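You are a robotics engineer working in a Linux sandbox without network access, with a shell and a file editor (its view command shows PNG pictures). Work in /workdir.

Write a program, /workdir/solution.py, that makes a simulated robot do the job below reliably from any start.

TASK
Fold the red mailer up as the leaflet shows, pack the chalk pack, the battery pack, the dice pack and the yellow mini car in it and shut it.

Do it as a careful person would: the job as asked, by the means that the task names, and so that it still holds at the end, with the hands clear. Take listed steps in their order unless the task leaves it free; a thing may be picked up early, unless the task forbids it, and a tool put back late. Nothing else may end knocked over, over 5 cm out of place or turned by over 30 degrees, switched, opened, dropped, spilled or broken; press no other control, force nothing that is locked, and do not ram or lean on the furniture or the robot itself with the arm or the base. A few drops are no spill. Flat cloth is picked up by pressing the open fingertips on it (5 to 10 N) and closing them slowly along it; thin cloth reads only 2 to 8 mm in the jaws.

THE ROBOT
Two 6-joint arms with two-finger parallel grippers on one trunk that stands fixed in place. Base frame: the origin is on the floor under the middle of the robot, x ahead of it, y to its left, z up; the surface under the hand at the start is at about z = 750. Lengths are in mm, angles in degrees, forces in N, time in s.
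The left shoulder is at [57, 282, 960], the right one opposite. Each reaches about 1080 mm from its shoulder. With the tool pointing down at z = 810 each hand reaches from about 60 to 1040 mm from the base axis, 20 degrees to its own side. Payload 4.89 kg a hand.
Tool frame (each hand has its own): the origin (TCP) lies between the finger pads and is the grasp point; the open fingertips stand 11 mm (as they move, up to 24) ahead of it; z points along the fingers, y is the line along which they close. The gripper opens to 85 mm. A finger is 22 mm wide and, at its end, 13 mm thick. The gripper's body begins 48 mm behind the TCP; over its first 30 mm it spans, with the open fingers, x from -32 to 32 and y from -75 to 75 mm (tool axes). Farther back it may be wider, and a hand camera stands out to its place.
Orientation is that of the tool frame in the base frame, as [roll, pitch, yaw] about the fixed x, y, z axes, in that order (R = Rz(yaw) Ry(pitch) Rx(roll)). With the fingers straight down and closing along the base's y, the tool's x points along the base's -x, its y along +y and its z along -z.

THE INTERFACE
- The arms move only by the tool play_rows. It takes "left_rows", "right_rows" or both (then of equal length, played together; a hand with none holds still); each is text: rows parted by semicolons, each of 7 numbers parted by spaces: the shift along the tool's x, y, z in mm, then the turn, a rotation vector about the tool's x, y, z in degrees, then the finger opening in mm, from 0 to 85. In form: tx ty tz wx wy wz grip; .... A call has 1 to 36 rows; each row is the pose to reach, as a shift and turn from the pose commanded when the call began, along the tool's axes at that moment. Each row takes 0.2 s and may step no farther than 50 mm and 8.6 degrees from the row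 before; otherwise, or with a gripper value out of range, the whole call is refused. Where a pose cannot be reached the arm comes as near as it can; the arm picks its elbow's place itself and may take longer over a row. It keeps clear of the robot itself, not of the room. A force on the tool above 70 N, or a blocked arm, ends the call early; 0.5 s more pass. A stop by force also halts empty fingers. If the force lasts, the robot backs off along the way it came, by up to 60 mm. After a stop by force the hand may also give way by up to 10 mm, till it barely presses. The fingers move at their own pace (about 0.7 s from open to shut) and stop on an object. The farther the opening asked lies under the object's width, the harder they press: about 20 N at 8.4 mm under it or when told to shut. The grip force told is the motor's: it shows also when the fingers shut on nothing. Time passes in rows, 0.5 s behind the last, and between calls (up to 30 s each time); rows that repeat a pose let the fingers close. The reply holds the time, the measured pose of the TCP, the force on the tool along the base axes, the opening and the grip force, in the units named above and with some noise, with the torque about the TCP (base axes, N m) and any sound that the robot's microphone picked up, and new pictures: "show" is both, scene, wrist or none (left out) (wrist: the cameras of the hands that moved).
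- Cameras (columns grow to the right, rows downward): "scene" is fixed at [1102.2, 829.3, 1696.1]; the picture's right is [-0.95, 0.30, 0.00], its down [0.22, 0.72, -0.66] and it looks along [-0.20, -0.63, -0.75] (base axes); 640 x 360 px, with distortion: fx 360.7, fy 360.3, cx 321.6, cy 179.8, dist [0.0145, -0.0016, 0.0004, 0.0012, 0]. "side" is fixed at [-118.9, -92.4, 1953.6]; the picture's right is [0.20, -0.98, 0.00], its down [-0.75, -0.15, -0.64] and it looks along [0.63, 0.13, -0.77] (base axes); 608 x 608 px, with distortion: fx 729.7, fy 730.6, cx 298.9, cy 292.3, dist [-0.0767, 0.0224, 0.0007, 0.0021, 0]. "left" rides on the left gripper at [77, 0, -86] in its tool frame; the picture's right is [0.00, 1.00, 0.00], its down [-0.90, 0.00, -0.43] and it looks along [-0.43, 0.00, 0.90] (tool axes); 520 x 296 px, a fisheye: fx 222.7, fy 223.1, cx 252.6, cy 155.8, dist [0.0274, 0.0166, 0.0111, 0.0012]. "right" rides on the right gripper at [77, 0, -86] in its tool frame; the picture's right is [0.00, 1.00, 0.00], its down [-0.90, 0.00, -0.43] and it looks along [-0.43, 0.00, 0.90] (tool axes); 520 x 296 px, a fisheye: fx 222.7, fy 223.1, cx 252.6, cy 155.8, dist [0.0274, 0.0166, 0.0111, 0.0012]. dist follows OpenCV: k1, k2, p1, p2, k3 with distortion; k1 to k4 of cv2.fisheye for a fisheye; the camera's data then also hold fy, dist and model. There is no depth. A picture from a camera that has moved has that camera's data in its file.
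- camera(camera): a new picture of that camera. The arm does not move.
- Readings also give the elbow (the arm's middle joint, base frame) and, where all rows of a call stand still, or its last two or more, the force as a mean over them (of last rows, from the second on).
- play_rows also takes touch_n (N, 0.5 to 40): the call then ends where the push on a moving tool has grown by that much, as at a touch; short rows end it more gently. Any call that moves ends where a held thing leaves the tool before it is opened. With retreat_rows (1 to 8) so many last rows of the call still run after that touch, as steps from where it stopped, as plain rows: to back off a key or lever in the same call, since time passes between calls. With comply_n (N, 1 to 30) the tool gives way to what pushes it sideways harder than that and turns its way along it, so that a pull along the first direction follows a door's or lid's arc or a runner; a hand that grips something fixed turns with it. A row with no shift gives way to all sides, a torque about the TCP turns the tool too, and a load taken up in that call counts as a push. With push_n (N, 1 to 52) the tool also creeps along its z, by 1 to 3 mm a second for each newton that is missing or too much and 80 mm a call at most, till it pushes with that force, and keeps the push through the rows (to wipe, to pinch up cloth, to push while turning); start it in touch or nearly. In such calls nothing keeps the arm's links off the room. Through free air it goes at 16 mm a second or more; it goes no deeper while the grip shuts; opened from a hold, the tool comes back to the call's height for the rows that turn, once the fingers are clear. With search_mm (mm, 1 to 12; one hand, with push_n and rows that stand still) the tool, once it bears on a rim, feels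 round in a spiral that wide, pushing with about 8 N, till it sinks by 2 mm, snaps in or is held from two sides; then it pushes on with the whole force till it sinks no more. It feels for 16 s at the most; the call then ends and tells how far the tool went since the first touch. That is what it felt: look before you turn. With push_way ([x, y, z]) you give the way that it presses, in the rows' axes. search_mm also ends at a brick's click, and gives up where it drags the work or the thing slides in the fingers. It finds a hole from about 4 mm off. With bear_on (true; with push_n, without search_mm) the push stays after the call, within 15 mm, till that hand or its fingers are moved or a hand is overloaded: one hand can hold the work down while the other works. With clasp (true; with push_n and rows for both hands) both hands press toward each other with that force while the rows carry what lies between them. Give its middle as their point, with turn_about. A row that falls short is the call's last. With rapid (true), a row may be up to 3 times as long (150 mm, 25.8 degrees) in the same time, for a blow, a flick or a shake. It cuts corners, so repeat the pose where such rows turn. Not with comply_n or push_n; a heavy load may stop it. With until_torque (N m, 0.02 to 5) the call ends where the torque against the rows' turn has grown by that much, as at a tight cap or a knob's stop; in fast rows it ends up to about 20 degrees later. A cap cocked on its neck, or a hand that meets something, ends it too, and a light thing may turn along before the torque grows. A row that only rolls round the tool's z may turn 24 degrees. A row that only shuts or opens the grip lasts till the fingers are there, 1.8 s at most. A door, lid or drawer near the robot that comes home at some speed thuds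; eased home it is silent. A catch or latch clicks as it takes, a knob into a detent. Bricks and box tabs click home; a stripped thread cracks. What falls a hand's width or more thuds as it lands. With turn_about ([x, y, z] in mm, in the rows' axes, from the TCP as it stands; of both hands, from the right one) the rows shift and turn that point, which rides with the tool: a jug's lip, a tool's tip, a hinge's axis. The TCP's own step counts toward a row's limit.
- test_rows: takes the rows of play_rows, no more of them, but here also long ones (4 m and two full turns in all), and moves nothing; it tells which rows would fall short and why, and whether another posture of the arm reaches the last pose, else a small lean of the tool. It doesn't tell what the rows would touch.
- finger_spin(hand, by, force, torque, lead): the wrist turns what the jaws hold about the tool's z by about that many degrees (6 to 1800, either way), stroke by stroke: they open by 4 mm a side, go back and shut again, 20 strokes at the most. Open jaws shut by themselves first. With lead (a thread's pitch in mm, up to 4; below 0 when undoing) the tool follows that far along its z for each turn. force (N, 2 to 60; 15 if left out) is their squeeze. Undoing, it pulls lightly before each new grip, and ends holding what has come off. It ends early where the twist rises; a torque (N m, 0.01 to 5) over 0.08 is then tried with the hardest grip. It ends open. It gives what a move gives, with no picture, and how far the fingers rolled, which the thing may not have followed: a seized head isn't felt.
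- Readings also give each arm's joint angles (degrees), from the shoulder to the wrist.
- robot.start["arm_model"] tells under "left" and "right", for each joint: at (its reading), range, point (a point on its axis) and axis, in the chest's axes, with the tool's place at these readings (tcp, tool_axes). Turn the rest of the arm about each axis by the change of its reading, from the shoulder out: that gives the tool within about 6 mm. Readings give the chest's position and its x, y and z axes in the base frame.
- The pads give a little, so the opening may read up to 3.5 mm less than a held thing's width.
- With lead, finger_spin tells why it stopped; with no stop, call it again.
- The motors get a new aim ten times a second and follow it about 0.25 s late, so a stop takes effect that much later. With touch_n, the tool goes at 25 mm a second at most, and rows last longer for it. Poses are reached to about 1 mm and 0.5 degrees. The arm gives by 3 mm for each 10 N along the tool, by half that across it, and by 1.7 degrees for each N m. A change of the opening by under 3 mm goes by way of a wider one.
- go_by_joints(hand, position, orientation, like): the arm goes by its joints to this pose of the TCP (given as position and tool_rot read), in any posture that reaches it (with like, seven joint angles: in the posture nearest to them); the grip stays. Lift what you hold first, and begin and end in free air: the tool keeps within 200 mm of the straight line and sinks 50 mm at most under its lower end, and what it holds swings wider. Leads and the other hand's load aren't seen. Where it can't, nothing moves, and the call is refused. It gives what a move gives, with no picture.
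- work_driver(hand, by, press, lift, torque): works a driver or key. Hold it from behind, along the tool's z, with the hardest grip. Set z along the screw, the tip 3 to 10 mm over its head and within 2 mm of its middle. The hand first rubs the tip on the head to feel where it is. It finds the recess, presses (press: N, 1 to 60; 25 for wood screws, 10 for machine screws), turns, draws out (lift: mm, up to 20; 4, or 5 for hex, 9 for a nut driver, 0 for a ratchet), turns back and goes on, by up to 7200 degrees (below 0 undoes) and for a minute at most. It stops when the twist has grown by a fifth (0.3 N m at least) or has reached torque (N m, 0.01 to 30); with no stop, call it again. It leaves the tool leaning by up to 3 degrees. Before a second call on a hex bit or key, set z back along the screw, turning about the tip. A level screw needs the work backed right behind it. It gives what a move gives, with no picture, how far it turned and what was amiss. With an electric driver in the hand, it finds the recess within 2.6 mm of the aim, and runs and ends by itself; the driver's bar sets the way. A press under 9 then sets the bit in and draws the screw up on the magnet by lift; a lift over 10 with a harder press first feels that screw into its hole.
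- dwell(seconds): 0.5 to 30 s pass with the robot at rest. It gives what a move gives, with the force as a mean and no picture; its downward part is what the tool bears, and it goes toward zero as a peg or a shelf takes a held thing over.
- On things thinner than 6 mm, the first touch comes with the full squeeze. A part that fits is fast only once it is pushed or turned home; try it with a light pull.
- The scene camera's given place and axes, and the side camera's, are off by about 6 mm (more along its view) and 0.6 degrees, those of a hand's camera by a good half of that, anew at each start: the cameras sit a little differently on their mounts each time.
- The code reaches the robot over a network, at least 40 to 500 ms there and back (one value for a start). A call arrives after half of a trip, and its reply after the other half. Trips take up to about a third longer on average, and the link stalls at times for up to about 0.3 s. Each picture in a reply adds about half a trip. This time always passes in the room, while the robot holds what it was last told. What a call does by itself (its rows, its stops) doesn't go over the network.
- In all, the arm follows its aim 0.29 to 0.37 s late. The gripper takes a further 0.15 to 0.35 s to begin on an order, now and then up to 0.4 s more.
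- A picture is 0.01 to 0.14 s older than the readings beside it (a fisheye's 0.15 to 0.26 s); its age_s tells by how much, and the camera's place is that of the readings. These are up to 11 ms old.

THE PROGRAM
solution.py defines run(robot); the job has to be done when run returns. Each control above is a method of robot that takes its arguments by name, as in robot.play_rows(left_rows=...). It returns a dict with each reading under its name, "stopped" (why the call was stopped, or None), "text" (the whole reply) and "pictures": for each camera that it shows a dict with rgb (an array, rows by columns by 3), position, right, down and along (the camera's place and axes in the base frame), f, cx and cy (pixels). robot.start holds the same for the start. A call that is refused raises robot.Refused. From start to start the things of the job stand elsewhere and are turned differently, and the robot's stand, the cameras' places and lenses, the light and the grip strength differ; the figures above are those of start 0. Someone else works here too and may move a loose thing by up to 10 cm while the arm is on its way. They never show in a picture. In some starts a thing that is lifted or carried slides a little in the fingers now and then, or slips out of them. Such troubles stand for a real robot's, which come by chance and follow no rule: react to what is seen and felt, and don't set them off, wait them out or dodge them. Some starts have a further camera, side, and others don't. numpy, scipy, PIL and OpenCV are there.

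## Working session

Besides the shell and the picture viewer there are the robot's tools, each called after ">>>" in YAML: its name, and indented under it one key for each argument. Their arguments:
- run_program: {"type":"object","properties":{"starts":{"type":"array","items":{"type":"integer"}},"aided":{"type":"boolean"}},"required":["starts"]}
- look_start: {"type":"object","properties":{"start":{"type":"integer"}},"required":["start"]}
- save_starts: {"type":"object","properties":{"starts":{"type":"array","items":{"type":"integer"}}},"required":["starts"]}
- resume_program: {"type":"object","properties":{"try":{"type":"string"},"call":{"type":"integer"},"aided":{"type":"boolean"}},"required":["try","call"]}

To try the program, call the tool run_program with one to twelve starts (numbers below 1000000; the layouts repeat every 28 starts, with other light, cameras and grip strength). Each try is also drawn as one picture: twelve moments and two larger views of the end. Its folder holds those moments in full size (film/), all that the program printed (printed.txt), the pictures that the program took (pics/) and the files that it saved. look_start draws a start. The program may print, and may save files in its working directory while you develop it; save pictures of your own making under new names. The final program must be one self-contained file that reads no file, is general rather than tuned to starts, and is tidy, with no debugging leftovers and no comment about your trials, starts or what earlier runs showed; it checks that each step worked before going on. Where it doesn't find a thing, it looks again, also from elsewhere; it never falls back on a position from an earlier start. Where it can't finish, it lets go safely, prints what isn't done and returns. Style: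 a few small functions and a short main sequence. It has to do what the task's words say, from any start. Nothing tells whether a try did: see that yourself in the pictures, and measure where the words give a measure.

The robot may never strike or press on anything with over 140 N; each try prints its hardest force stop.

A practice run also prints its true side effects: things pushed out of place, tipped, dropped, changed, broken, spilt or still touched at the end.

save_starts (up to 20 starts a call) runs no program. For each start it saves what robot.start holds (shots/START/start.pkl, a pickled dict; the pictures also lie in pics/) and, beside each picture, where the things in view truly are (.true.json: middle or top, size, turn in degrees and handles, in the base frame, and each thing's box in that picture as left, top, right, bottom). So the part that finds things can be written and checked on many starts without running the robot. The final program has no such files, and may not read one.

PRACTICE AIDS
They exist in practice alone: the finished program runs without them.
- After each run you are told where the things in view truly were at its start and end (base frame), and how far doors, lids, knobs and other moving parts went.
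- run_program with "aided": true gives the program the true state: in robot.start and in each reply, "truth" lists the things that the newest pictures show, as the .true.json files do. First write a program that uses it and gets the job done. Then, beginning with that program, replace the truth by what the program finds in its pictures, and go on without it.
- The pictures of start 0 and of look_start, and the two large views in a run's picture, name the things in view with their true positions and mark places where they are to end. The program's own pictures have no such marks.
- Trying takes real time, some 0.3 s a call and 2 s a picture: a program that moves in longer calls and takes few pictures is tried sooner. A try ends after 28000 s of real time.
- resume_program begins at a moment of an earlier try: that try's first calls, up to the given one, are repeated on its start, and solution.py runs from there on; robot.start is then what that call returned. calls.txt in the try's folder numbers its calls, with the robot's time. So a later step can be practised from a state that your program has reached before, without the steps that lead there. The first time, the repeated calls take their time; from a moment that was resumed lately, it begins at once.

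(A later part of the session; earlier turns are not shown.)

```bash
cd /workdir; cat src/30_arms.py src/40_robot.py
```

```text
# ---------------------------------------------------------------- the arms and the room as solids

UPPER_ARM, FOREARM, WRIST_LINK, WRIST_OFFSET, WRIST_TO_TCP = 425.0, 392.2, 100.0, 134.0, 242.0
SHOULDER = {"left": vec(60, 420, 960), "right": vec(60, -420, 960)}
ARM_RADII = vec(62, 62, 62, 62, 50, 50, 50, 58, 46, 46, 48, 44, 42)
TOOL_RADII = vec(11, 11, 16, 16, 34, 34, 42, 24)
RADII = np.r_[ARM_RADII, TOOL_RADII]
TOOL = slice(len(ARM_RADII), None)
Posture = namedtuple("Posture", "balls slack")


def tool_balls(grip):
    """Centres of balls that fill the gripper and its camera, in the tool's frame."""
    finger, tip = grip / 2 + 5, finger_length(grip)
    return np.array([(0, finger, tip - 11), (0, -finger, tip - 11), (0, finger + 8, tip - 42),
                     (0, -finger - 8, tip - 42), (0, 38, -72), (0, -38, -72), (0, 0, -120), (77, 0, -90)])


def posture(name, poses, places=None):
    """An arm along a path, which is given in the base frame or else in the mailer's at each of the places.

    Gives the centres of balls that fill the arm and how far it stays from its limits, by place and pose.
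    """
    origin, spin = np.zeros((1, 3)), np.eye(3)[None]
    if places is not None:
        origin, spin = at_height(places[:, :2], TABLE), turn(Z, places[:, 2])
    p = origin[:, None] + np.array([pose.p for pose in poses]) @ spin.transpose(0, 2, 1)
    R = spin[:, None] @ np.array([pose.R for pose in poses])
    hand, shoulder, z = (1 if name == "right" else -1), SHOULDER[name], R[..., 2]
    wrist = p - WRIST_TO_TCP * z
    reach = wrist - shoulder
    radius = np.maximum(norm(reach[..., :2]), WRIST_OFFSET)
    out = heading(atan(reach[..., 1], reach[..., 0]) - hand * np.degrees(np.arcsin(WRIST_OFFSET / radius)))
    inward = hand * np.cross(Z, out)
    pitch = atan(dot(z, out), -z[..., 2])[..., None]
    link = out * cos(pitch) + Z * sin(pitch)
    knuckle = wrist - WRIST_LINK * link
    far, high = dot(knuckle - shoulder, out), knuckle[..., 2] - shoulder[2]
    span = np.hypot(far, high)
    bend = np.degrees(np.arccos(np.clip((span ** 2 - UPPER_ARM ** 2 - FOREARM ** 2) / (2 * UPPER_ARM * FOREARM), -1, 1)))
    lift = atan(far, high) - atan(FOREARM * sin(bend), UPPER_ARM + FOREARM * cos(bend))
    elbow = shoulder + UPPER_ARM * (out * sin(lift)[..., None] + Z * cos(lift)[..., None])
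    cuff = knuckle - 127 * inward
    roll = atan(-dot(R[..., 0], np.cross(z, link)), -dot(R[..., 0], link))
    slack = np.min([UPPER_ARM + FOREARM - span, radius - WRIST_OFFSET - 50, 4 * (157.5 - bend), 4 * (lift + 90),
                    4 * (lift + bend + pitch[..., 0] + 60), 4 * (174 - abs(roll)), 400 * (.93 - abs(dot(z, inward))),
                    cuff[..., 2] - TABLE - 73], 0)
    slack[:, 1:][abs(np.diff(roll)) > 180] = -100
    arm = [shoulder + 138 * inward + t * (elbow - shoulder) for t in (0, .5, 1)]
    arm += [elbow + t * (cuff - elbow) for t in (0, .3, .55, .8, 1)]
    arm += [knuckle - 20 * link, knuckle + 30 * link, wrist - 20 * z, wrist + 30 * z, wrist + 80 * z]
    tool = p[..., None, :] + np.array([tool_balls(pose.grip) for pose in poses]) @ R.swapaxes(-1, -2)
    return Posture(np.concatenate([np.stack(arm, -2), tool], -2).astype(np.float32), slack)


def gap_between(balls, still):
    """The least gap, by place, between an arm on its path and the other at rest."""
    squares = dot(balls, balls)[..., None] + dot(still, still)[..., None, :] - 2 * balls @ still.swapaxes(-1, -2)
    return (np.sqrt(np.maximum(squares.min(-3), 0)) - RADII[:, None] - RADII).min((-1, -2))


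class Solid:
    """A convex solid, bounded by planes, each given as a point and an outward normal."""

    def __init__(self, *planes):
        self.planes = planes
        self.normals = np.array([normal for _, normal in planes], np.float32)
        self.offsets = np.array([point @ normal for point, normal in planes], np.float32)

    def distance(self, points):
        return (self.normals @ points.reshape(-1, 3).T - self.offsets[:, None]).max(0).reshape(points.shape[:-1])


def block(frame, size):
    """A block that stands on the frame's origin."""
    sides = [(frame.apply(s * axis * half), frame.R @ (s * axis))
             for axis, half in ((X, size[0] / 2), (Y, size[1] / 2)) for s in BOTH]
    return Solid(*sides, (frame.apply(Z * size[2]), Z))


DEPTH, SHEET, BOARD = 600, (420, 297), (150, 300, 9)
LEANING_SHEET = Pose(SHEET[1] / 2 * vec(0, sin(30), cos(30)), turn(X, 60))


def leaflet_sheet(place):
    return on_table(*place) @ LEANING_SHEET


class Room:
    """The places of the table's front edge, the leaflet and the board, and what has to keep clear of them."""

    def __init__(self, table, leaflet, board):
        self.table, self.leaflet, self.board = table, leaflet, board

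    def solids(self):
        table, sheet = on_table(*self.table), leaflet_sheet(self.leaflet)
        tent = block(on_table(*self.leaflet) @ Pose(130 * Y, np.eye(3)), (SHEET[0], 260, 260))
        return (Solid((table.apply(DEPTH * Y), -table.R[:, 1])), Solid(*tent.planes, (sheet.p, sheet.R[:, 2])),
                block(on_table(0, 0, 0), (380, 1160, 60)), block(on_table(*self.board), (*BOARD[:2], 32)))

    def gap(self, points, radii=0.0):
        return np.min([solid.distance(points) for solid in self.solids()], 0) - radii

    def support(self, points):
        """How far points lie within the table's front edge and between the things that stand on it."""
        x, y, _ = np.moveaxis(on_table(*self.table).inverse().apply(points), -1, 0)
        ends = on_table(*self.table).inverse().apply(at_height(np.array([self.leaflet[:2], self.board[:2]]), TABLE))[:, 0]
        return np.minimum(y, np.minimum(x - ends.min() + 80, ends.max() + 80 - x))

    def margin(self, arm):
        """How far an arm stays from its limits and from the room, by place."""
        return np.minimum(arm.slack, self.gap(arm.balls, RADII).min(-1)).min(-1)

    def mailer_margin(self, mailer, places):
        """How far the mailer stays from other things and its base from the table's edge, by place."""
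        def margin(some):
            return np.minimum(self.gap(placed(points, some)).min(-1), self.support(placed(FACES["base"], some)).min(-1))

        points = mailer.points()
        return np.hstack([margin(places[i:i + 500]) for i in range(0, len(places), 500)])

# ---------------------------------------------------------------- moving the hands

class Rig:
    """The robot, its latest readings and what is known of the room and the mailer."""

    def __init__(self, robot):
        self.robot, self.readings, self.heard = robot, dict(robot.start), ""
        self.room, self.mailer = None, Mailer()
        self.mounts = {camera: np.zeros(6) for camera in CAMERAS}
        self.hands = {name: Hand(self, name) for name in HANDS}

    def call(self, control, **arguments):
        reply = getattr(self.robot, control)(**arguments)
        self.readings.update(reply)
        self.heard += " ".join(re.findall(r"heard:.*", reply["text"]))
        return reply


class Hand:
    """One hand.  Poses and directions are in the mailer's frame unless another is named."""

    def __init__(self, rig, name):
        self.rig, self.name = rig, name
        self.aim = self.measured().opened(min(self.opening, 85))

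    def reading(self, what):
        return np.array(self.rig.readings[f"{self.name}_{what}"], float)

    @property
    def opening(self):
        return float(self.reading("opening"))

    @property
    def here(self):
        return self.rig.mailer.frame.inverse() @ self.aim

    def measured(self):
        return Pose(self.reading("position"), Rotation.from_euler("xyz", self.reading("tool_rot"), True).as_matrix())

    def felt(self, direction):
        """The force on the tool along a direction."""
        return self.reading("wrist_force") @ self.rig.mailer.frame.R @ direction

    def take_stock(self):
        """Work out the commanded pose anew from the measured one and from how the arm gives under load."""
        pose = self.measured()
        load = pose.R.T @ self.reading("wrist_force")
        give = load * (.17, .17, .3) if norm(load) > 2.5 else np.zeros(3)
        self.aim = pose.shifted(-pose.R @ give).opened(self.aim.grip)

    def row_text(self, pose):
        step = self.aim.inverse() @ pose
        numbers = (*step.p, *Rotation.from_matrix(step.R).as_rotvec(degrees=True), np.clip(pose.grip, 0, 85))
        return " ".join(f"{number:.2f}" for number in numbers)

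    def play(self, rows, **options):
        """Play rows in the base frame, in as many calls as it takes.  Tells whether a touch ended them."""
        while rows:
            near = itertools.takewhile(lambda row: np.trace(self.aim.R.T @ row.R) > -.7, rows[:36])
            count = max(1, len(list(near)))
            text = "; ".join(map(self.row_text, rows[:count]))
            stopped = self.rig.call("play_rows", **{f"{self.name}_rows": text}, **options)["stopped"]
            self.aim = rows[count - 1]
            if stopped or "push_n" in options:
                self.take_stock()
            if stopped and "held thing left" in stopped:
                done = int(re.search(r"row (\d+)", stopped).group(1))
                rows = between([self.aim, rows[done - 1]]) + rows[done:]
            elif stopped and "touch_n" in options:
                return True
            elif stopped:
                raise Trouble(f"the {self.name} arm was stopped: {stopped}")
            else:
                rows = rows[count:]
        return False

    def move(self, *poses, step=45, hold=0, frame=None, **options):
        frame = frame or self.rig.mailer.frame
        rows = between([self.aim] + [frame @ pose for pose in poses], step)
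        return self.play(rows + rows[-1:] * hold, **options)

    def arrive(self, *poses, frame=None):
        """Move through free air and make sure of where the hand has come to."""
        self.move(*poses, frame=frame)
        goal = self.aim
        self.take_stock()
        if norm(self.aim.p - goal.p) > 3.5:
            self.move(goal, frame=WORLD)
            self.take_stock()
        self.require(norm(self.aim.p - goal.p) < 7, f"the {self.name} hand fell short")

    def travel(self, pose, frame=None):
        """Go to a pose in free air by a way that is clear of everything."""
        goal = (frame or self.rig.mailer.frame) @ pose
        self.arrive(*clear_way(self.rig, self.name, goal), frame=WORLD)

    def grip(self, opening, hold=2):
        self.move(self.here.opened(opening), hold=hold)

    def press(self, force, rows=6, keep=False):
        """Press straight down; with keep, go on pressing while the other hand works."""
        way = [float(part) for part in self.aim.R.T @ -Z]
        self.play([self.aim] * rows, push_n=force, push_way=way, **({"bear_on": True} if keep else {}))

    def ease_off(self):
        self.move(self.measured().shifted(Z * 18).opened(self.aim.grip), frame=WORLD)
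        self.take_stock()

    def wait(self, seconds):
        self.rig.call("dwell", seconds=seconds)

    def look(self, expected=()):
        """Measure the mailer again, which has to lie about where it lay when the step was planned."""
        before = self.rig.mailer.place
        measure(self.rig, shoot(self.rig), dict(expected))
        self.require(norm((self.rig.mailer.place - before) * (1, 1, 2.5)) < 16, "the mailer has moved")

    def back_out(self):
        """Let go, and draw the fingers out of whatever they were doing."""
        self.take_stock()
        if self.reading("grasp_force") > 3 and self.opening > 1:
            self.grip(min(85, self.opening + 16))
        low = 210 - (self.aim.p[2] - TABLE)
        if low > 0:
            self.move(self.aim.backed(min(low, 70)), self.aim.backed(min(low, 70)).shifted(Z * low / 2), frame=WORLD, step=15)

    def require(self, condition, complaint):
        if not condition:
            raise Trouble(complaint)


class Rehearsal:
    """Stands in for a hand: notes the poses that a step asks for and has everything go well."""

    opening = 0.0

    def __init__(self):
        self.poses, self.footing = [], []

    @property
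    def here(self):
        return self.poses[-1]

    def move(self, *poses, **options):
        self.poses += poses
        return True

    arrive = travel = move

    def press(self, force, **options):
        """Note the fingers that need the table under them.  Before the front wall the other finger will do."""
        self.footing += [tip for tip in self.here.apply(tool_balls(self.here.grip)[:2]) if tip[1] > -HALF_DEPTH]

    def felt(self, direction):
        return 20.0

    def nothing(self, *arguments, **options):
        pass

    grip = ease_off = wait = look = require = nothing
```

```bash
cd /workdir; cat src/60_plan.py src/65_looking.py
```

```text
# ---------------------------------------------------------------- planning

Way = namedtuple("Way", "hand work pin")
ENOUGH, PLENTY = 8.0, 40.0


def standing(rig, name):
    return posture(name, [rig.hands[name].aim]).balls


def free_gaps(rig, name, poses):
    """For each pose of a path in free air, the least gap to limits, room, table, mailer and other arm."""
    arm = posture(name, poses)
    balls = arm.balls[0]
    card = cKDTree(rig.mailer.frame.apply(rig.mailer.points())).query(balls)[0]
    gaps = np.min([rig.room.gap(balls), card, balls[..., 2] - TABLE + 10], 0) - RADII
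    other = gap_between(balls[:, None], standing(rig, OTHER[name]))
    return np.min([arm.slack[0], gaps.min(-1), other - 10], 0)


def arched_path(start, goal, bulge, laps):
    """Poses from start to goal: the wrist bulges out on the way and the tool rolls by so many laps more."""
    def twist(R):
        rest = axes(R[:, 2], X).T @ R
        return atan(rest[1, 0], rest[0, 0])

    roll = wrap(twist(goal.R) - twist(start.R)) + 360 * laps
    first, last = start.backed(WRIST_TO_TCP), goal.backed(WRIST_TO_TCP)
    knots = [(0, 0), *((t, 1) for t in np.linspace(0, 1, 6 + int(abs(roll) / 30))), (1, 0)]
    poses = []
    for t, out in knots:
        R = axes((1 - t) * start.R[:, 2] + t * goal.R[:, 2], X) @ turn(Z, twist(start.R) + t * roll)
        wrist = Pose((1 - t) * first.p + t * last.p + out * bulge, R, start.grip + t * (goal.grip - start.grip))
        poses.append(wrist.backed(-WRIST_TO_TCP))
    return poses


def clear_way(rig, name, goal):
    """The shortest of several arched paths to the goal that keeps clear of everything."""
    start = rig.hands[name].aim
    home = unit((SHOULDER[name] - (start.p + goal.p) / 2) * (1, 1, 0))
    wanted = min(25, *free_gaps(rig, name, [start]), *free_gaps(rig, name, [goal])) - 4
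    bulges = [up * Z + back * home for up in (0, 50, 110, 180, 260) for back in (0, 70, 160, -90)]
    best = (-np.inf, None)
    for bulge, laps in itertools.product(sorted(bulges, key=norm), (0, 1, -1)):
        path = arched_path(start, goal, bulge, laps)
        gap = free_gaps(rig, name, between(path, 30, 20)).min()
        best = max(best, (gap, path), key=lambda pair: pair[0])
        if gap >= wanted:
            break
    if best[0] < min(wanted, 0) - 5:
        raise Trouble(f"no clear way for the {name} hand")
    return best[1]


def viewpoint(target, bearing, tilt, distance):
    """The tool pose whose camera looks at the target from this side, tilt and distance."""
    R = leaning(heading(bearing), tilt - 10, heading(bearing))
    eye = target + distance * (heading(bearing) * sin(tilt) + Z * cos(tilt))
    return Pose(eye - R @ (77, 0, -86), R, 85)


def go_to_first(rig, name, poses, suits=lambda pose: True):
    """Take the hand to the first of the poses that suits and that it can get to."""
    for pose in poses:
        if free_gaps(rig, name, [pose])[0] > 25 and suits(pose):
            try:
                path = clear_way(rig, name, pose)
            except Trouble:
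                continue
            rig.hands[name].arrive(*path, frame=WORLD)
            return True
    return False


def watch(rig, name, suits=lambda pose: True):
    """Take the hand to its own side of the mailer, with its camera on it."""
    target = rig.mailer.frame.apply(vec(0, 30, 40))
    home = SHOULDER[name] - target
    outward = -1 if name == "left" else 1
    views = itertools.product((440, 540, 660), (10, -10, 30, -30, 55, -55, 80, -80), (42, 28, 55))
    return go_to_first(rig, name, (viewpoint(target, atan(home[1], home[0]) + outward * aside, tilt, distance)
                                   for distance, aside, tilt in views), suits)


def make_room(rig, name, path):
    """Get the other hand out of the way of this one's path, which is given in the base frame."""
    other, balls = OTHER[name], posture(name, path).balls

    def clear(pose):
        return gap_between(balls, posture(other, [pose]).balls)[0] > 35

    if not clear(rig.hands[other].aim) and not watch(rig, other, clear):
        bearings = vec(0, 30, 60, 90) * (1 if other == "left" else -1)
        parks = [Pose(SHOULDER[other] + 380 * heading(b) + 150 * Z, axes(-Z, -heading(b)), 85) for b in bearings]
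        if not go_to_first(rig, other, parks, clear):
            raise Trouble(f"the {other} hand cannot make room")


def rehearse(work, mailer):
    """The poses that tell whether a piece of work fits, and the points that need the table under them."""
    hand = Rehearsal()
    work(hand, mailer)
    kept = hand.poses[:1]
    for pose in hand.poses:
        marks = np.array([(0, 0, -WRIST_TO_TCP), (80, 0, 0)])
        if min(norm(pose.apply(marks) - seen.apply(marks)).max() for seen in kept) > 22:
            kept.append(pose)
    return kept, np.array([0 * Z, *hand.footing])


def rate_ways(room, step, mailer, places):
    """The margin that each way of doing a step leaves, by way and place."""
    rehearsals = {work: rehearse(work, mailer) for work in {way.work for way in step.ways}}

    def rate(some):
        arms, margins = {}, []

        def arm(name, path):
            if (name, id(path)) not in arms:
                held = posture(name, path, some)
                arms[name, id(path)] = held.balls, np.minimum(room.margin(held), PLENTY)
            return arms[name, id(path)]

        for way in step.ways:
            path, footing = rehearsals[way.work]
            worker, margin = arm(way.hand, path)
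            margin = np.minimum(margin, room.support(placed(footing, some)).min(-1))
            if way.pin:
                holder, holder_margin = arm(OTHER[way.hand], way.pin)
                margin = np.minimum(margin, holder_margin)
                fits = margin > 0
                margin[fits] = np.minimum(margin[fits], gap_between(worker[fits], holder[fits, -1:]) + 10)
            margins.append(margin)
        return margins

    return np.hstack([rate(places[i:i + 150]) for i in range(0, len(places), 150)])


def lies_clear(room, step, mailer, places):
    """How clear of everything the mailer lies before and after a step, by place."""
    return np.minimum(*(room.mailer_margin(shape, places) for shape in (mailer, mailer.bent(step.result))))


def ways_that_fit(rig, step):
    """The ways in which a step can be done where the mailer lies, the roomiest first."""
    here = rig.mailer.place[None]
    if lies_clear(rig.room, step, rig.mailer, here)[0] < 0:
        return []
    margins = rate_ways(rig.room, step, rig.mailer, here)[:, 0]
    return [step.ways[i] for i in np.argsort(-margins, kind="stable") if margins[i] > ENOUGH]


def best_next_place(rig, steps, places, effort):
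    """The index of the place at which the most of the coming steps fit well, for the least effort."""
    score, live, mailer, best = -effort / 150, np.flatnonzero(np.isfinite(effort)), rig.mailer, None
    for step in steps:
        live = live[lies_clear(rig.room, step, mailer, places[live]) > 12]
        live = np.random.default_rng(0).permutation(live)[:4000]
        margins = rate_ways(rig.room, step, mailer, places[live]).max(0) if len(live) else live
        live, margins = live[margins > ENOUGH + 4], margins[margins > ENOUGH + 4]
        if not len(live):
            break
        score[live] += 5 + 6 * np.log(margins / ENOUGH)
        best = max([*live, *([] if best is None else [best])], key=score.__getitem__)
        mailer = mailer.bent(step.result)
    if best is None:
        raise Trouble("there is no room for it")
    return best


def slide_graph(rig, places, grips):
    """The moves between the places of a lattice, in one layer for each grip and a first one for having let go."""
    listed = places.reshape(-1, 3)
    margin = np.full(len(listed), -np.inf)
    near = (rig.room.support(at_height(listed[:, :2], TABLE)) > 40) & (abs(listed - rig.mailer.place)[:, :2].max(1) < 390)
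    margin[near] = rig.room.mailer_margin(rig.mailer, listed[near])
    free = np.flatnonzero(margin > min(5, rig.room.mailer_margin(rig.mailer, rig.mailer.place[None])[0] - 2))
    node = np.arange(len(listed)).reshape(places.shape[:3])
    toll = 1 + np.clip(5 - margin / 5, 0, 20) ** 2 / 2
    links = []
    for layer, (name, poses) in enumerate(grips, 1):
        held, offset = np.zeros(len(listed), bool), layer * len(listed)
        for some in np.array_split(free, len(free) // 2000 + 1):
            held[some] = rig.room.margin(posture(name, poses, listed[some])) > 2 * ENOUGH
        a = np.flatnonzero(held)
        links.append((np.full(len(a), 250.0), a, a + offset))
        for shift in ((1, 0, 0), (0, 1, 0), (0, 0, 1), (1, 1, 0), (1, -1, 0)):
            b = np.roll(node, shift, (0, 1, 2)).ravel()[a]
            links.append((20 * norm(vec(*shift)) * (toll[a] + toll[b])[held[b]] / 2, a[held[b]] + offset, b[held[b]] + offset))
    lengths, *ends = map(np.concatenate, zip(*links))
    return sparse.csr_matrix((lengths, ends), (len(listed) * (len(grips) + 1),) * 2)


def slide_route(rig, steps, grips, turns, at_least):
    """The legs, each a grip and a row of places, by which the mailer is best slid for the coming steps."""
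    offsets = np.arange(-400, 401, 20)
    places = np.stack(np.meshgrid(offsets, offsets, turns, indexing="ij"), -1) + rig.mailer.place
    listed = places.reshape(-1, 3)
    start = norm(listed - rig.mailer.place).argmin()
    effort, before = sparse.csgraph.dijkstra(slide_graph(rig, places, grips), False, start, True)
    too_near = norm((listed - rig.mailer.place) * (1, 1, 2.5)) < at_least
    nodes = [best_next_place(rig, steps, listed, np.where(too_near, np.inf, effort[:len(listed)]))]
    while nodes[0] != start:
        nodes.insert(0, before[nodes[0]])
    return [(grips[layer - 1], listed[[node % len(listed) for node in leg]])
            for layer, leg in itertools.groupby(nodes, lambda node: node // len(listed)) if layer]


def smoothed(track):
    """Closely spaced places along a track, which start and end gently."""
    track = np.c_[track[:, :2], np.unwrap(track[:, 2], period=360)]
    return ndimage.uniform_filter1d(np.repeat(track[[0, *range(len(track)), -1]], 4, 0), 8, 0, mode="nearest")[3:-2]

# ---------------------------------------------------------------- looking

def shoot(rig, cameras=CAMERAS):
    rig.call("dwell", seconds=.5)
    return [View(rig, camera, rig.call("camera", camera=camera)["pictures"][camera]) for camera in cameras]


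def measure(rig, views, expected):
    """Bring the mailer's place and the expected creases up to date.  Tells how well the views bear them out."""
    known = rig.mailer
    seen, share = measure_mailer(views, [known.bent(expected), known][:1 + bool(expected)], list(expected))
    if share > .4:
        shift = seen.place - known.place
        known.place = known.place + shift / (2 if norm(shift * (1, 1, 2.5)) < 4 else 1)
        known.angles.update({name: seen.angles[name] for name in expected})
    return share


def survey(rig, expected=()):
    """Look at the mailer from both sides, from elsewhere if need be, and at the board."""
    used = []
    for _ in range(4):
        for name in HANDS:
            watch(rig, name, lambda pose: all(norm(pose.p - place) > 100 for place in used))
        views = shoot(rig)
        if measure(rig, views, dict(expected)) > .55:
            board, score = best_place(in_all([*map(board_score, views)]), rig.room.board, (105, 105, 24), (15, 15, 8))
            rig.room.board = board if score > .5 else rig.room.board
            return
        used += [hand.aim.p for hand in rig.hands.values()]
    raise Trouble("the mailer cannot be made out")


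def peer(rig, name, target, asides):
    """Take the hand to where its camera looks down on the target from close by."""
    home = atan(*(SHOULDER[name] - target)[1::-1])
    return go_to_first(rig, name, [viewpoint(target, home + aside, tilt, distance)
                                   for aside in asides for tilt in (15, 25) for distance in (330, 280)])


def overview(rig):
    """Find the blank and the room roughly; if the arms hide them, draw these back."""
    for _ in range(3):
        rig.room = None
        views = shoot(rig)
        try:
            rig.room = find_room(views, find_blank(views[0]))
            rig.mailer = Mailer(find_blank(views[0]))
            return
        except Trouble as trouble:
            complaint = trouble
        for name, hand in rig.hands.items():
            hand.move(hand.aim.shifted((SHOULDER[name] + vec(330, 0, 150) - hand.aim.p) / 2), frame=WORLD)
    raise complaint


def get_bearings(rig):
    """Find everything, and learn from several pictures of the flat blank how the cameras sit on their mounts."""
    for wanted in (.88, .8, .7, .6):
        overview(rig)
        views = []
        for name in HANDS:
            watch(rig, name)
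        for name in HANDS:
            for aside in (-80, 80):
                peer(rig, name, rig.mailer.frame.apply(vec(0, 60, 0)), (aside, .7 * aside, .4 * aside))
                views += shoot(rig, [name])
            watch(rig, name)
        views += shoot(rig, HANDS)
        rig.mailer.place = best_place(overlap(views, rig.mailer), rig.mailer.place, (60, 60, 8), (10, 10, 4))[0]
        views += shoot(rig, ["scene"])
        fit_outline(views, rig.mailer, dict.fromkeys(CREASES, .01), rig.mounts, (14, 10, 8, 5, 3, 3))
        if agreement(views, rig.mailer) > wanted:
            rig.room = find_room(views, rig.mailer.place)
            return
        for mount in rig.mounts.values():
            mount[:] = 0
    raise Trouble("the pictures of the blank do not agree")


def search(rig, name, good):
    """Where a good is.  The hand looks from where it stands, then over the board, the mailer and round about."""
    board, box = on_table(*rig.room.board).p, rig.mailer.frame.p
    around = [middle + 170 * heading(bearing) for middle in (board, box) for bearing in (0, 90, 180, 270)]
    for target in [None, board, box, (board + box) / 2, *around]:
        if target is None or peer(rig, name, target, (0, 40, -40, 80, -80)):
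            view, = shoot(rig, [name])
            spot = spot_good(view, rig.room, good)
            if spot and norm(spot.middle - view.pose.p) < 560:
                return spot
    raise Trouble(f"the {good.name} is not to be found")
```

```bash
cd /workdir; cat src/70_steps.py
```

```text
# ---------------------------------------------------------------- folding
# A crease springs back by a good third, so each is bent well past square and held there for a while.

def pin(x, y, bearing, lean, camera=None):
    """The poses over and on a spot of the base where the shut fingers hold it down."""
    toward = heading(bearing)
    spot = tips(vec(x, y, CARD + 5 + 7 * sin(lean)), leaning(toward, lean, toward if camera is None else camera))
    return [spot.shifted(Z * 130), spot]


def nip(hand, edge, out, radius, camera):
    """Raise a flat edge a little: press a finger pad against it and lift by friction."""
    def beside(gap, height, lean=2.5):
        return outer_tip(edge + gap * out + height * Z, out, lean, camera)

    def lifted(angle, squeeze):
        return touch.shifted(Z * (2 + radius * sin(angle)) - out * (squeeze + radius * (1 - cos(angle))))

    hand.travel(beside(8, 75))
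    for gap, lean in ((7, 2.5), (5, 1.3), (6, 2.5), (4, 1)):
        hand.look()
        hand.arrive(beside(8, 14, lean))
        hand.move(beside(gap, 4.5, lean))
        hand.press(4)
        hand.move(*(hand.here.shifted(-out * gone) for gone in range(2, 24, 2)), touch_n=7)
        touch, squeeze = hand.here, 6.0
        for _ in range(3):
            hand.move(touch.shifted(-out * squeeze), hold=1)
            if hand.felt(out) > 13:
                break
            squeeze += np.clip((15.5 - hand.felt(out)) / 2.2, 1, 4)
        hand.move(*(lifted(angle, squeeze) for angle in np.linspace(200 / radius, 36, 7)))
        caught = hand.felt(out) > 2
        hand.move(lifted(28, .8 * squeeze), lifted(20, .5 * squeeze), lifted(14, -15), lifted(14, -25), beside(15, 55))
        if caught:
            return
    raise Trouble("the edge slips off the finger")


def scoop(hand, edge, out, radius, camera, top, slant=0):
    """Get a finger under a raised edge and swing it up."""
    def at(angle, clear=0):
        height = radius * np.radians(angle)
        under = np.interp(height, (0, 5, 15, 30, 50), (3, 5, 8, 11, 13)) - clear
        point = edge - out * radius + Z * 3 + (out * cos(angle) + Z * sin(angle)) * (radius - under)
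        return outer_tip(point, out, np.interp(height, (0, 15), (15, 30)), camera, slant)

    hand.look()
    hand.arrive(at(0, 12).shifted(Z * 45), at(0, 12).shifted(Z * 8))
    hand.move(at(0, 10), at(0), *(at(angle) for angle in np.linspace(250 / radius, top, 2 + top // 7)), hold=5)
    hand.move(*(at(angle) for angle in np.arange(top, .3 * top, -8)), at(.3 * top, 25), at(.3 * top, 35))
    hand.arrive(at(0, 25).shifted(Z * (radius * sin(top / 2) + 25)))


def sweeper(x, out, camera):
    """Poses of the shut fingers behind the front or back wall, by angle and distance from its crease."""
    def at(angle, radius=46, lean=None, aside=0):
        lean = np.clip(42 - .6 * (angle - 80), 0, 42) if lean is None else lean
        point = (x + aside) * X + out * (HALF_DEPTH + radius * cos(angle)) + Z * radius * sin(angle)
        return tips(point + 11 * (out * cos(lean) - Z * sin(lean)), leaning(out, lean, camera))
    return at


def raise_front(hand, mailer, x, camera, slant):
    edge = vec(x, -HALF_DEPTH - WALL, 0)
    if mailer.angles["front wall"] < 9:
        nip(hand, edge, -Y, WALL, camera)
    else:
        hand.travel(outer_tip(edge - 12 * Y + 75 * Z, -Y, 15, camera, slant))
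    scoop(hand, edge, -Y, WALL, camera, 95, slant)


def fold_back(hand, mailer, s, camera):
    """Lift the lid by a wing, go under it and sweep the back wall over."""
    at, wing = sweeper(67 * s, Y, camera), 50 * s
    if mailer.angles["back wall"] < 12:
        nip(hand, vec(117 * s, 211, 0), Y, 97, camera)
        scoop(hand, vec(117 * s, 212.5, 0), Y, 156, camera, 60)
    hand.travel(at(25, 205, 15, wing))
    hand.look({"back wall": 18, "lid": 10})
    hand.require(mailer.angles["back wall"] > 8, "the lid is still flat")
    hand.arrive(at(8, 185, 15, wing))
    under_wing = ((8, 150, 15), (20, 143, 25), (35, 138, 30), (50, 136, 35), (65, 134, 40), (80, 132, 42))
    hand.move(*(at(*spot, wing) for spot in under_wing), at(82, 120, 42), at(85, 80, 42), at(88, 48, 38), step=20)
    hand.move(*(at(angle) for angle in (*range(100, 160, 10), 158, 164, 170)))
    hand.wait(15)
    hand.move(*(at(angle) for angle in range(160, 70, -10)), at(72), at(65, 100, 45), at(50, 150, 30))


def fold_front(hand, mailer, s):
    at = sweeper(45 * s, -Y, s * X)
    hand.travel(at(40, 130))
    hand.look()
    hand.arrive(at(26, 90))
    hand.move(at(22, 50), *(at(angle) for angle in (*range(40, 164, 12), 164)))
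    hand.wait(10)
    hand.move(*(at(angle) for angle in (145, 135, 120, 105, 90, 72)), at(60, 115))


def fold_ears(hand, mailer, s):
    """Sweep the two ears of one side in with the shut fingers."""
    R = turn(X, 10) @ leaning(s * X, 40, -Y)
    for end, name in ((-1, "front"), (1, "back")):
        def spot(x, y, z):
            return tips(vec(s * x, end * y, z), R)

        def at(angle):
            return spot(100 + 34 * cos(angle) + 13 * sin(angle), HALF_DEPTH - 34 * sin(angle) + 13 * cos(angle), 15)

        if mailer.angles[f"{SIDE[s]} {name} ear"] > 70:
            continue
        hand.travel(spot(175, 112, 75))
        hand.look()
        hand.arrive(spot(150, 112, 35))
        hand.move(spot(137, 108, 15), spot(137, 75, 15), *(at(angle) for angle in range(45, 151, 15)), step=25)
        hand.wait(5)
        hand.move(*(at(angle) for angle in range(135, 59, -15)), spot(165, 25, 50), spot(180, 25, 90))


def roll_side(hand, mailer, s):
    """Stand the outer wall up, roll the inner wall over the ears and press its tabs home."""
    def at(x, z, lean=0, grip=0):
        return tips(vec(s * x, 0, z), leaning(s * X, lean, -Y), grip)

    def under_strip(angle, radius, lean):
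        return at(116 + radius * cos(angle), radius * sin(angle) - 10, lean, 35)

    outer = f"{SIDE[s]} outer wall"
    if mailer.angles[outer] < 32:
        nip(hand, 225.5 * s * X, s * X, 57, -Y)
        scoop(hand, 225.5 * s * X, s * X, 122, -Y, 108)
        hand.look({outer: 46, f"{SIDE[s]} inner wall": 9})
        hand.require(mailer.angles[outer] > 32, "the side strip is still flat")
    if mailer.angles[outer] < 80:
        angle = np.clip(mailer.angles[outer], 42, 60) - 10
        hand.travel(under_strip(angle + 5, 150, 20))
        hand.look()
        hand.move(under_strip(angle, 125, 28), under_strip(angle + 8, 108, 34), at(165, 75, 40, 35), at(125, 80, 45, 35), step=20)
        hand.move(at(100, 68, 42, 35), at(92, 55, 38, 35), at(90, 40, 20, 35), at(88, 22, 5, 36), at(88, 6, 0, 36), step=8)
    else:
        hand.travel(at(88, 130, 0, 36))
        hand.look()
        hand.move(at(88, 6, 0, 36), step=12)
    hand.move(*(at(105.5 - grip / 2, 6 + .15 * (36 - grip), 0, grip) for grip in range(33, 8, -3)), at(100, 10), hold=6)
    hand.move(at(100, 8, 0, 22), hold=3)
    hand.arrive(at(100, 78, 0, 22))
    hand.grip(0, hold=3)
    hand.move(at(99, 66))
    hand.press(25, rows=9)
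    hand.ease_off()
    hand.arrive(at(115, 115))


LID_STOP = 24.0


def lid_stop(s):
    """The poses of a hand that holds the base down while the lid lies against its body."""
    spot = tips(vec(-18 * s, -14, CARD + 8), leaning(Y, LID_STOP, -Y))
    ahead = tips(vec(-18 * s, -25, 130), leaning(Y, 0, -Y))
    return [ahead, tips(vec(-18 * s, -25, 40), leaning(Y, 10, -Y)), spot]


def fold_wing(hand, mailer, s):
    """Push a wing round from behind, then squeeze it against the lid."""
    hinge, up, inside = mailer.lid_axes(LID_STOP + 1.5)
    R = axes(-s * X * sin(44) - up * cos(44), s * X)

    def at(out, ahead, grip=38, height=55):
        return tips(hinge + s * X * (WING_ROOT + out) + inside * (ahead - grip / 2) + up * height, R, grip)

    hand.travel(at(95, -25, height=80))
    hand.look()
    hand.arrive(at(60, -28))
    hand.move(at(34, -26), at(34, -12), at(35, 0), at(33, 12), at(25, 24), at(13, 28), at(0, 28), at(-27, 28), step=8)
    hand.move(at(-27, 11, 13), hold=4)
    hand.wait(8)
    hand.move(at(-27, 28), at(40, 28), step=8)
    hand.arrive(at(85, 28, height=85))


def fold_tuck(hand, mailer, x, camera):
    """Pinch the tuck flap and crease it, though not so far that it loses the spring that keeps the lid shut."""
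    def at(angle, lean, distance=20, grip=0):
        hinge, up, inside = mailer.lid_axes(lean)
        along = up * cos(angle) + inside * sin(angle)
        return tips(hinge + up * LID + along * distance + x * X, axes(-along, camera), grip)

    hand.travel(at(mailer.angles["tuck flap"], mailer.lid_lean, 85, 40))
    hand.look({name: mailer.angles[name] for name in ("lid", "tuck flap")})
    angle, lean = mailer.angles["tuck flap"], mailer.lid_lean
    hand.arrive(at(angle, lean, 66, 40))
    hand.move(at(angle, lean, 20, 40))
    hand.grip(0, hold=3)
    hand.move(*(at(angle + (110 - angle) * t, lean + (45 - lean) * min(1, 1.5 * t)) for t in np.linspace(0, 1, 16)))
    hand.wait(1)
    hand.move(*(at(110 - 45 * t, 45 - 12 * t) for t in np.linspace(0, 1, 8)))
    hand.grip(30, hold=3)
    hand.arrive(at(65, 33, 95, 30))


# ---------------------------------------------------------------- packing and shutting

BITE = 4.0


def grasp(rig, name, spot):
    """The better of the two grasps across a good, with the fingertips on the table's level."""
    def merit(pose):
        arm = posture(name, [pose.shifted(Z * 40), pose.shifted(Z * 120)])
        return min(rig.room.margin(arm)[0], 15) + np.trace(pose.R.T @ rig.hands[name].aim.R)

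    return max((tips(spot.middle, axes(-Z, s * heading(spot.yaw)), min(spot.width + 20, 60)) for s in BOTH), key=merit)


def pick_up(rig, name, good):
    """Hover over a good till it is seen right below, feel for what it lies on and take it.  Gives the grasp."""
    hand, spot = rig.hands[name], search(rig, name, good)
    for _ in range(5):
        above = grasp(rig, name, spot).shifted(Z * 100)
        make_room(rig, name, [above, above.shifted(-Z * 100)])
        hand.travel(above, WORLD)
        aimed, spot = spot, search(rig, name, good)
        if norm(spot.middle - aimed.middle) < 12 and norm(hand.aim.p - above.p) < 8:
            break
    else:
        raise Trouble(f"the {good.name} does not stay put")
    low = grasp(rig, name, spot._replace(width=min(spot.width, good.size[1] + 2)))
    hand.arrive(low.shifted(Z * 42), frame=WORLD)
    hand.move(low.shifted(-Z * 3), touch_n=3, step=4, frame=WORLD)
    floor = hand.measured().p[2] - low.p[2]
    hand.require(floor < BOARD[2] + 5, f"something is in the way of the {good.name}")
    held = tips(spot.middle + Z * (floor + BITE), low.R, good.size[1])
    hand.move(held.opened(low.grip), held.opened(0), hold=5, frame=WORLD)
    hand.require(hand.opening > 12, f"the fingers missed the {good.name}")
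    hand.arrive(held.shifted(Z * 95).opened(0), frame=WORLD)
    return held


def put_back(hand, held):
    if hand.opening > 12:
        hand.move(hand.aim.shifted(Z * 60), frame=WORLD)
        hand.travel(held.shifted(Z * 60).opened(0), WORLD)
        hand.move(held.shifted(-Z * 3).opened(0), touch_n=3, step=4, frame=WORLD)
        hand.grip(hand.opening + 14, hold=3)


def put_in(hand, mailer, good):
    """Set a good down in the mailer, then shove it to the left to make room for the next."""
    width = good.size[1]

    def at(x, height, grip=0, span=width):
        return tips(vec(x, 3, CARD + BITE + height), axes(-Z, -Y), span).opened(grip)

    hand.travel(at(good.set_down, 105))
    hand.look()
    hand.require(hand.opening > 12, f"the {good.name} has slipped out")
    hand.arrive(at(good.set_down, 80))
    hand.move(at(good.set_down, -2), touch_n=3, step=5)
    hand.require(hand.here.p[2] < at(0, 30).p[2], f"the {good.name} does not go in")
    hand.grip(max(width, hand.opening) + 6, hold=3)
    hand.move(hand.here.shifted(Z * 34), step=10)
    if good.shove_to is not None:
        start, end = good.set_down + width / 2 + 20, good.shove_to + width / 2 + 13
        hand.grip(0, hold=3)
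        hand.move(at(start, 34, span=0), at(start, 1, span=0), at(end, 1, span=0), at(end + 6, 1, span=0), step=8)
    hand.arrive(hand.here.shifted(Z * 110))


def wall_pin(s):
    """The poses of a hand that holds the mailer down by the top of a side wall, clear of the lid."""
    R, across = leaning(s * X, 48, -Y), s * X * cos(48) - Z * sin(48)
    return [tips(vec(s * x, -5, z) + across * 18, R, 36) for x, z in ((125, 130), (100.5, 85), (100.5, 65))]


def shut_lid(hand, mailer, x, camera):
    """Straddle lid and tuck flap: one fingertip brings the lid down, the other steers the flap behind the wall."""
    span, reach = 46.0, 36.0

    def at(gape, back, lean=0, grip=85):
        hinge, up, inside = mailer.bent({"back wall": 91}).lid_axes(gape - 90)
        across = -Y * cos(lean) - Z * sin(lean)
        corner = hinge + up * (LID + CARD / 2) + x * X - inside * CARD / 2
        point = corner - up * back
        point = point + across * min(0, (corner - point) @ across)
        return tips(point + across * grip / 2, leaning(-Y, lean, camera), grip)

    def steering(gape, tuck):
        back = np.sqrt(span ** 2 - (reach * sin(tuck)) ** 2) - reach * cos(tuck)
        return at(gape, back, atan(reach * sin(tuck), back + reach * cos(tuck)) - gape, span), back

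    gape = 90 + mailer.lid_lean
    if gape > 55:
        hand.travel(at(gape + 10, 10).shifted(Z * 70))
        hand.look({"lid": mailer.angles["lid"]})
        gape = 90 + mailer.lid_lean
        hand.arrive(at(gape + 10, 10))
        hand.move(*(at(g, np.interp(g, (35, 90), (16, 10))) for g in np.linspace(gape, 35, 16)))
        hand.move(*(at(35, 16, grip=grip) for grip in np.linspace(85, span, 11)[1:]), hold=2)
    else:
        hand.travel(at(35, 16, grip=span).shifted(Z * 70))
        hand.look()
        hand.move(at(35, 16, grip=span), step=6)
    hand.snap()
    hand.move(*(steering(35, tuck)[0] for tuck in range(62, 115, 4)))
    hand.snap()
    hand.move(*(steering(g, 114)[0] for g in range(33, 24, -2)), steering(23, 112)[0], steering(22, 108)[0])
    hand.snap()
    back = steering(22, 108)[1]
    hand.move(*(at(21, back, lean, span + 24 - lean) for lean in (20, 16, 12, 8, 4, 0)))
    hand.snap()
    hand.move(*(at(g, back, grip=70) for g in range(18, -1, -3)))
    hand.press(10)
    hand.snap()
    hand.wait(10)
    hand.move(hand.here.shifted(Z * 15), step=3)
    hand.arrive(hand.here.shifted(Z * 90))
```

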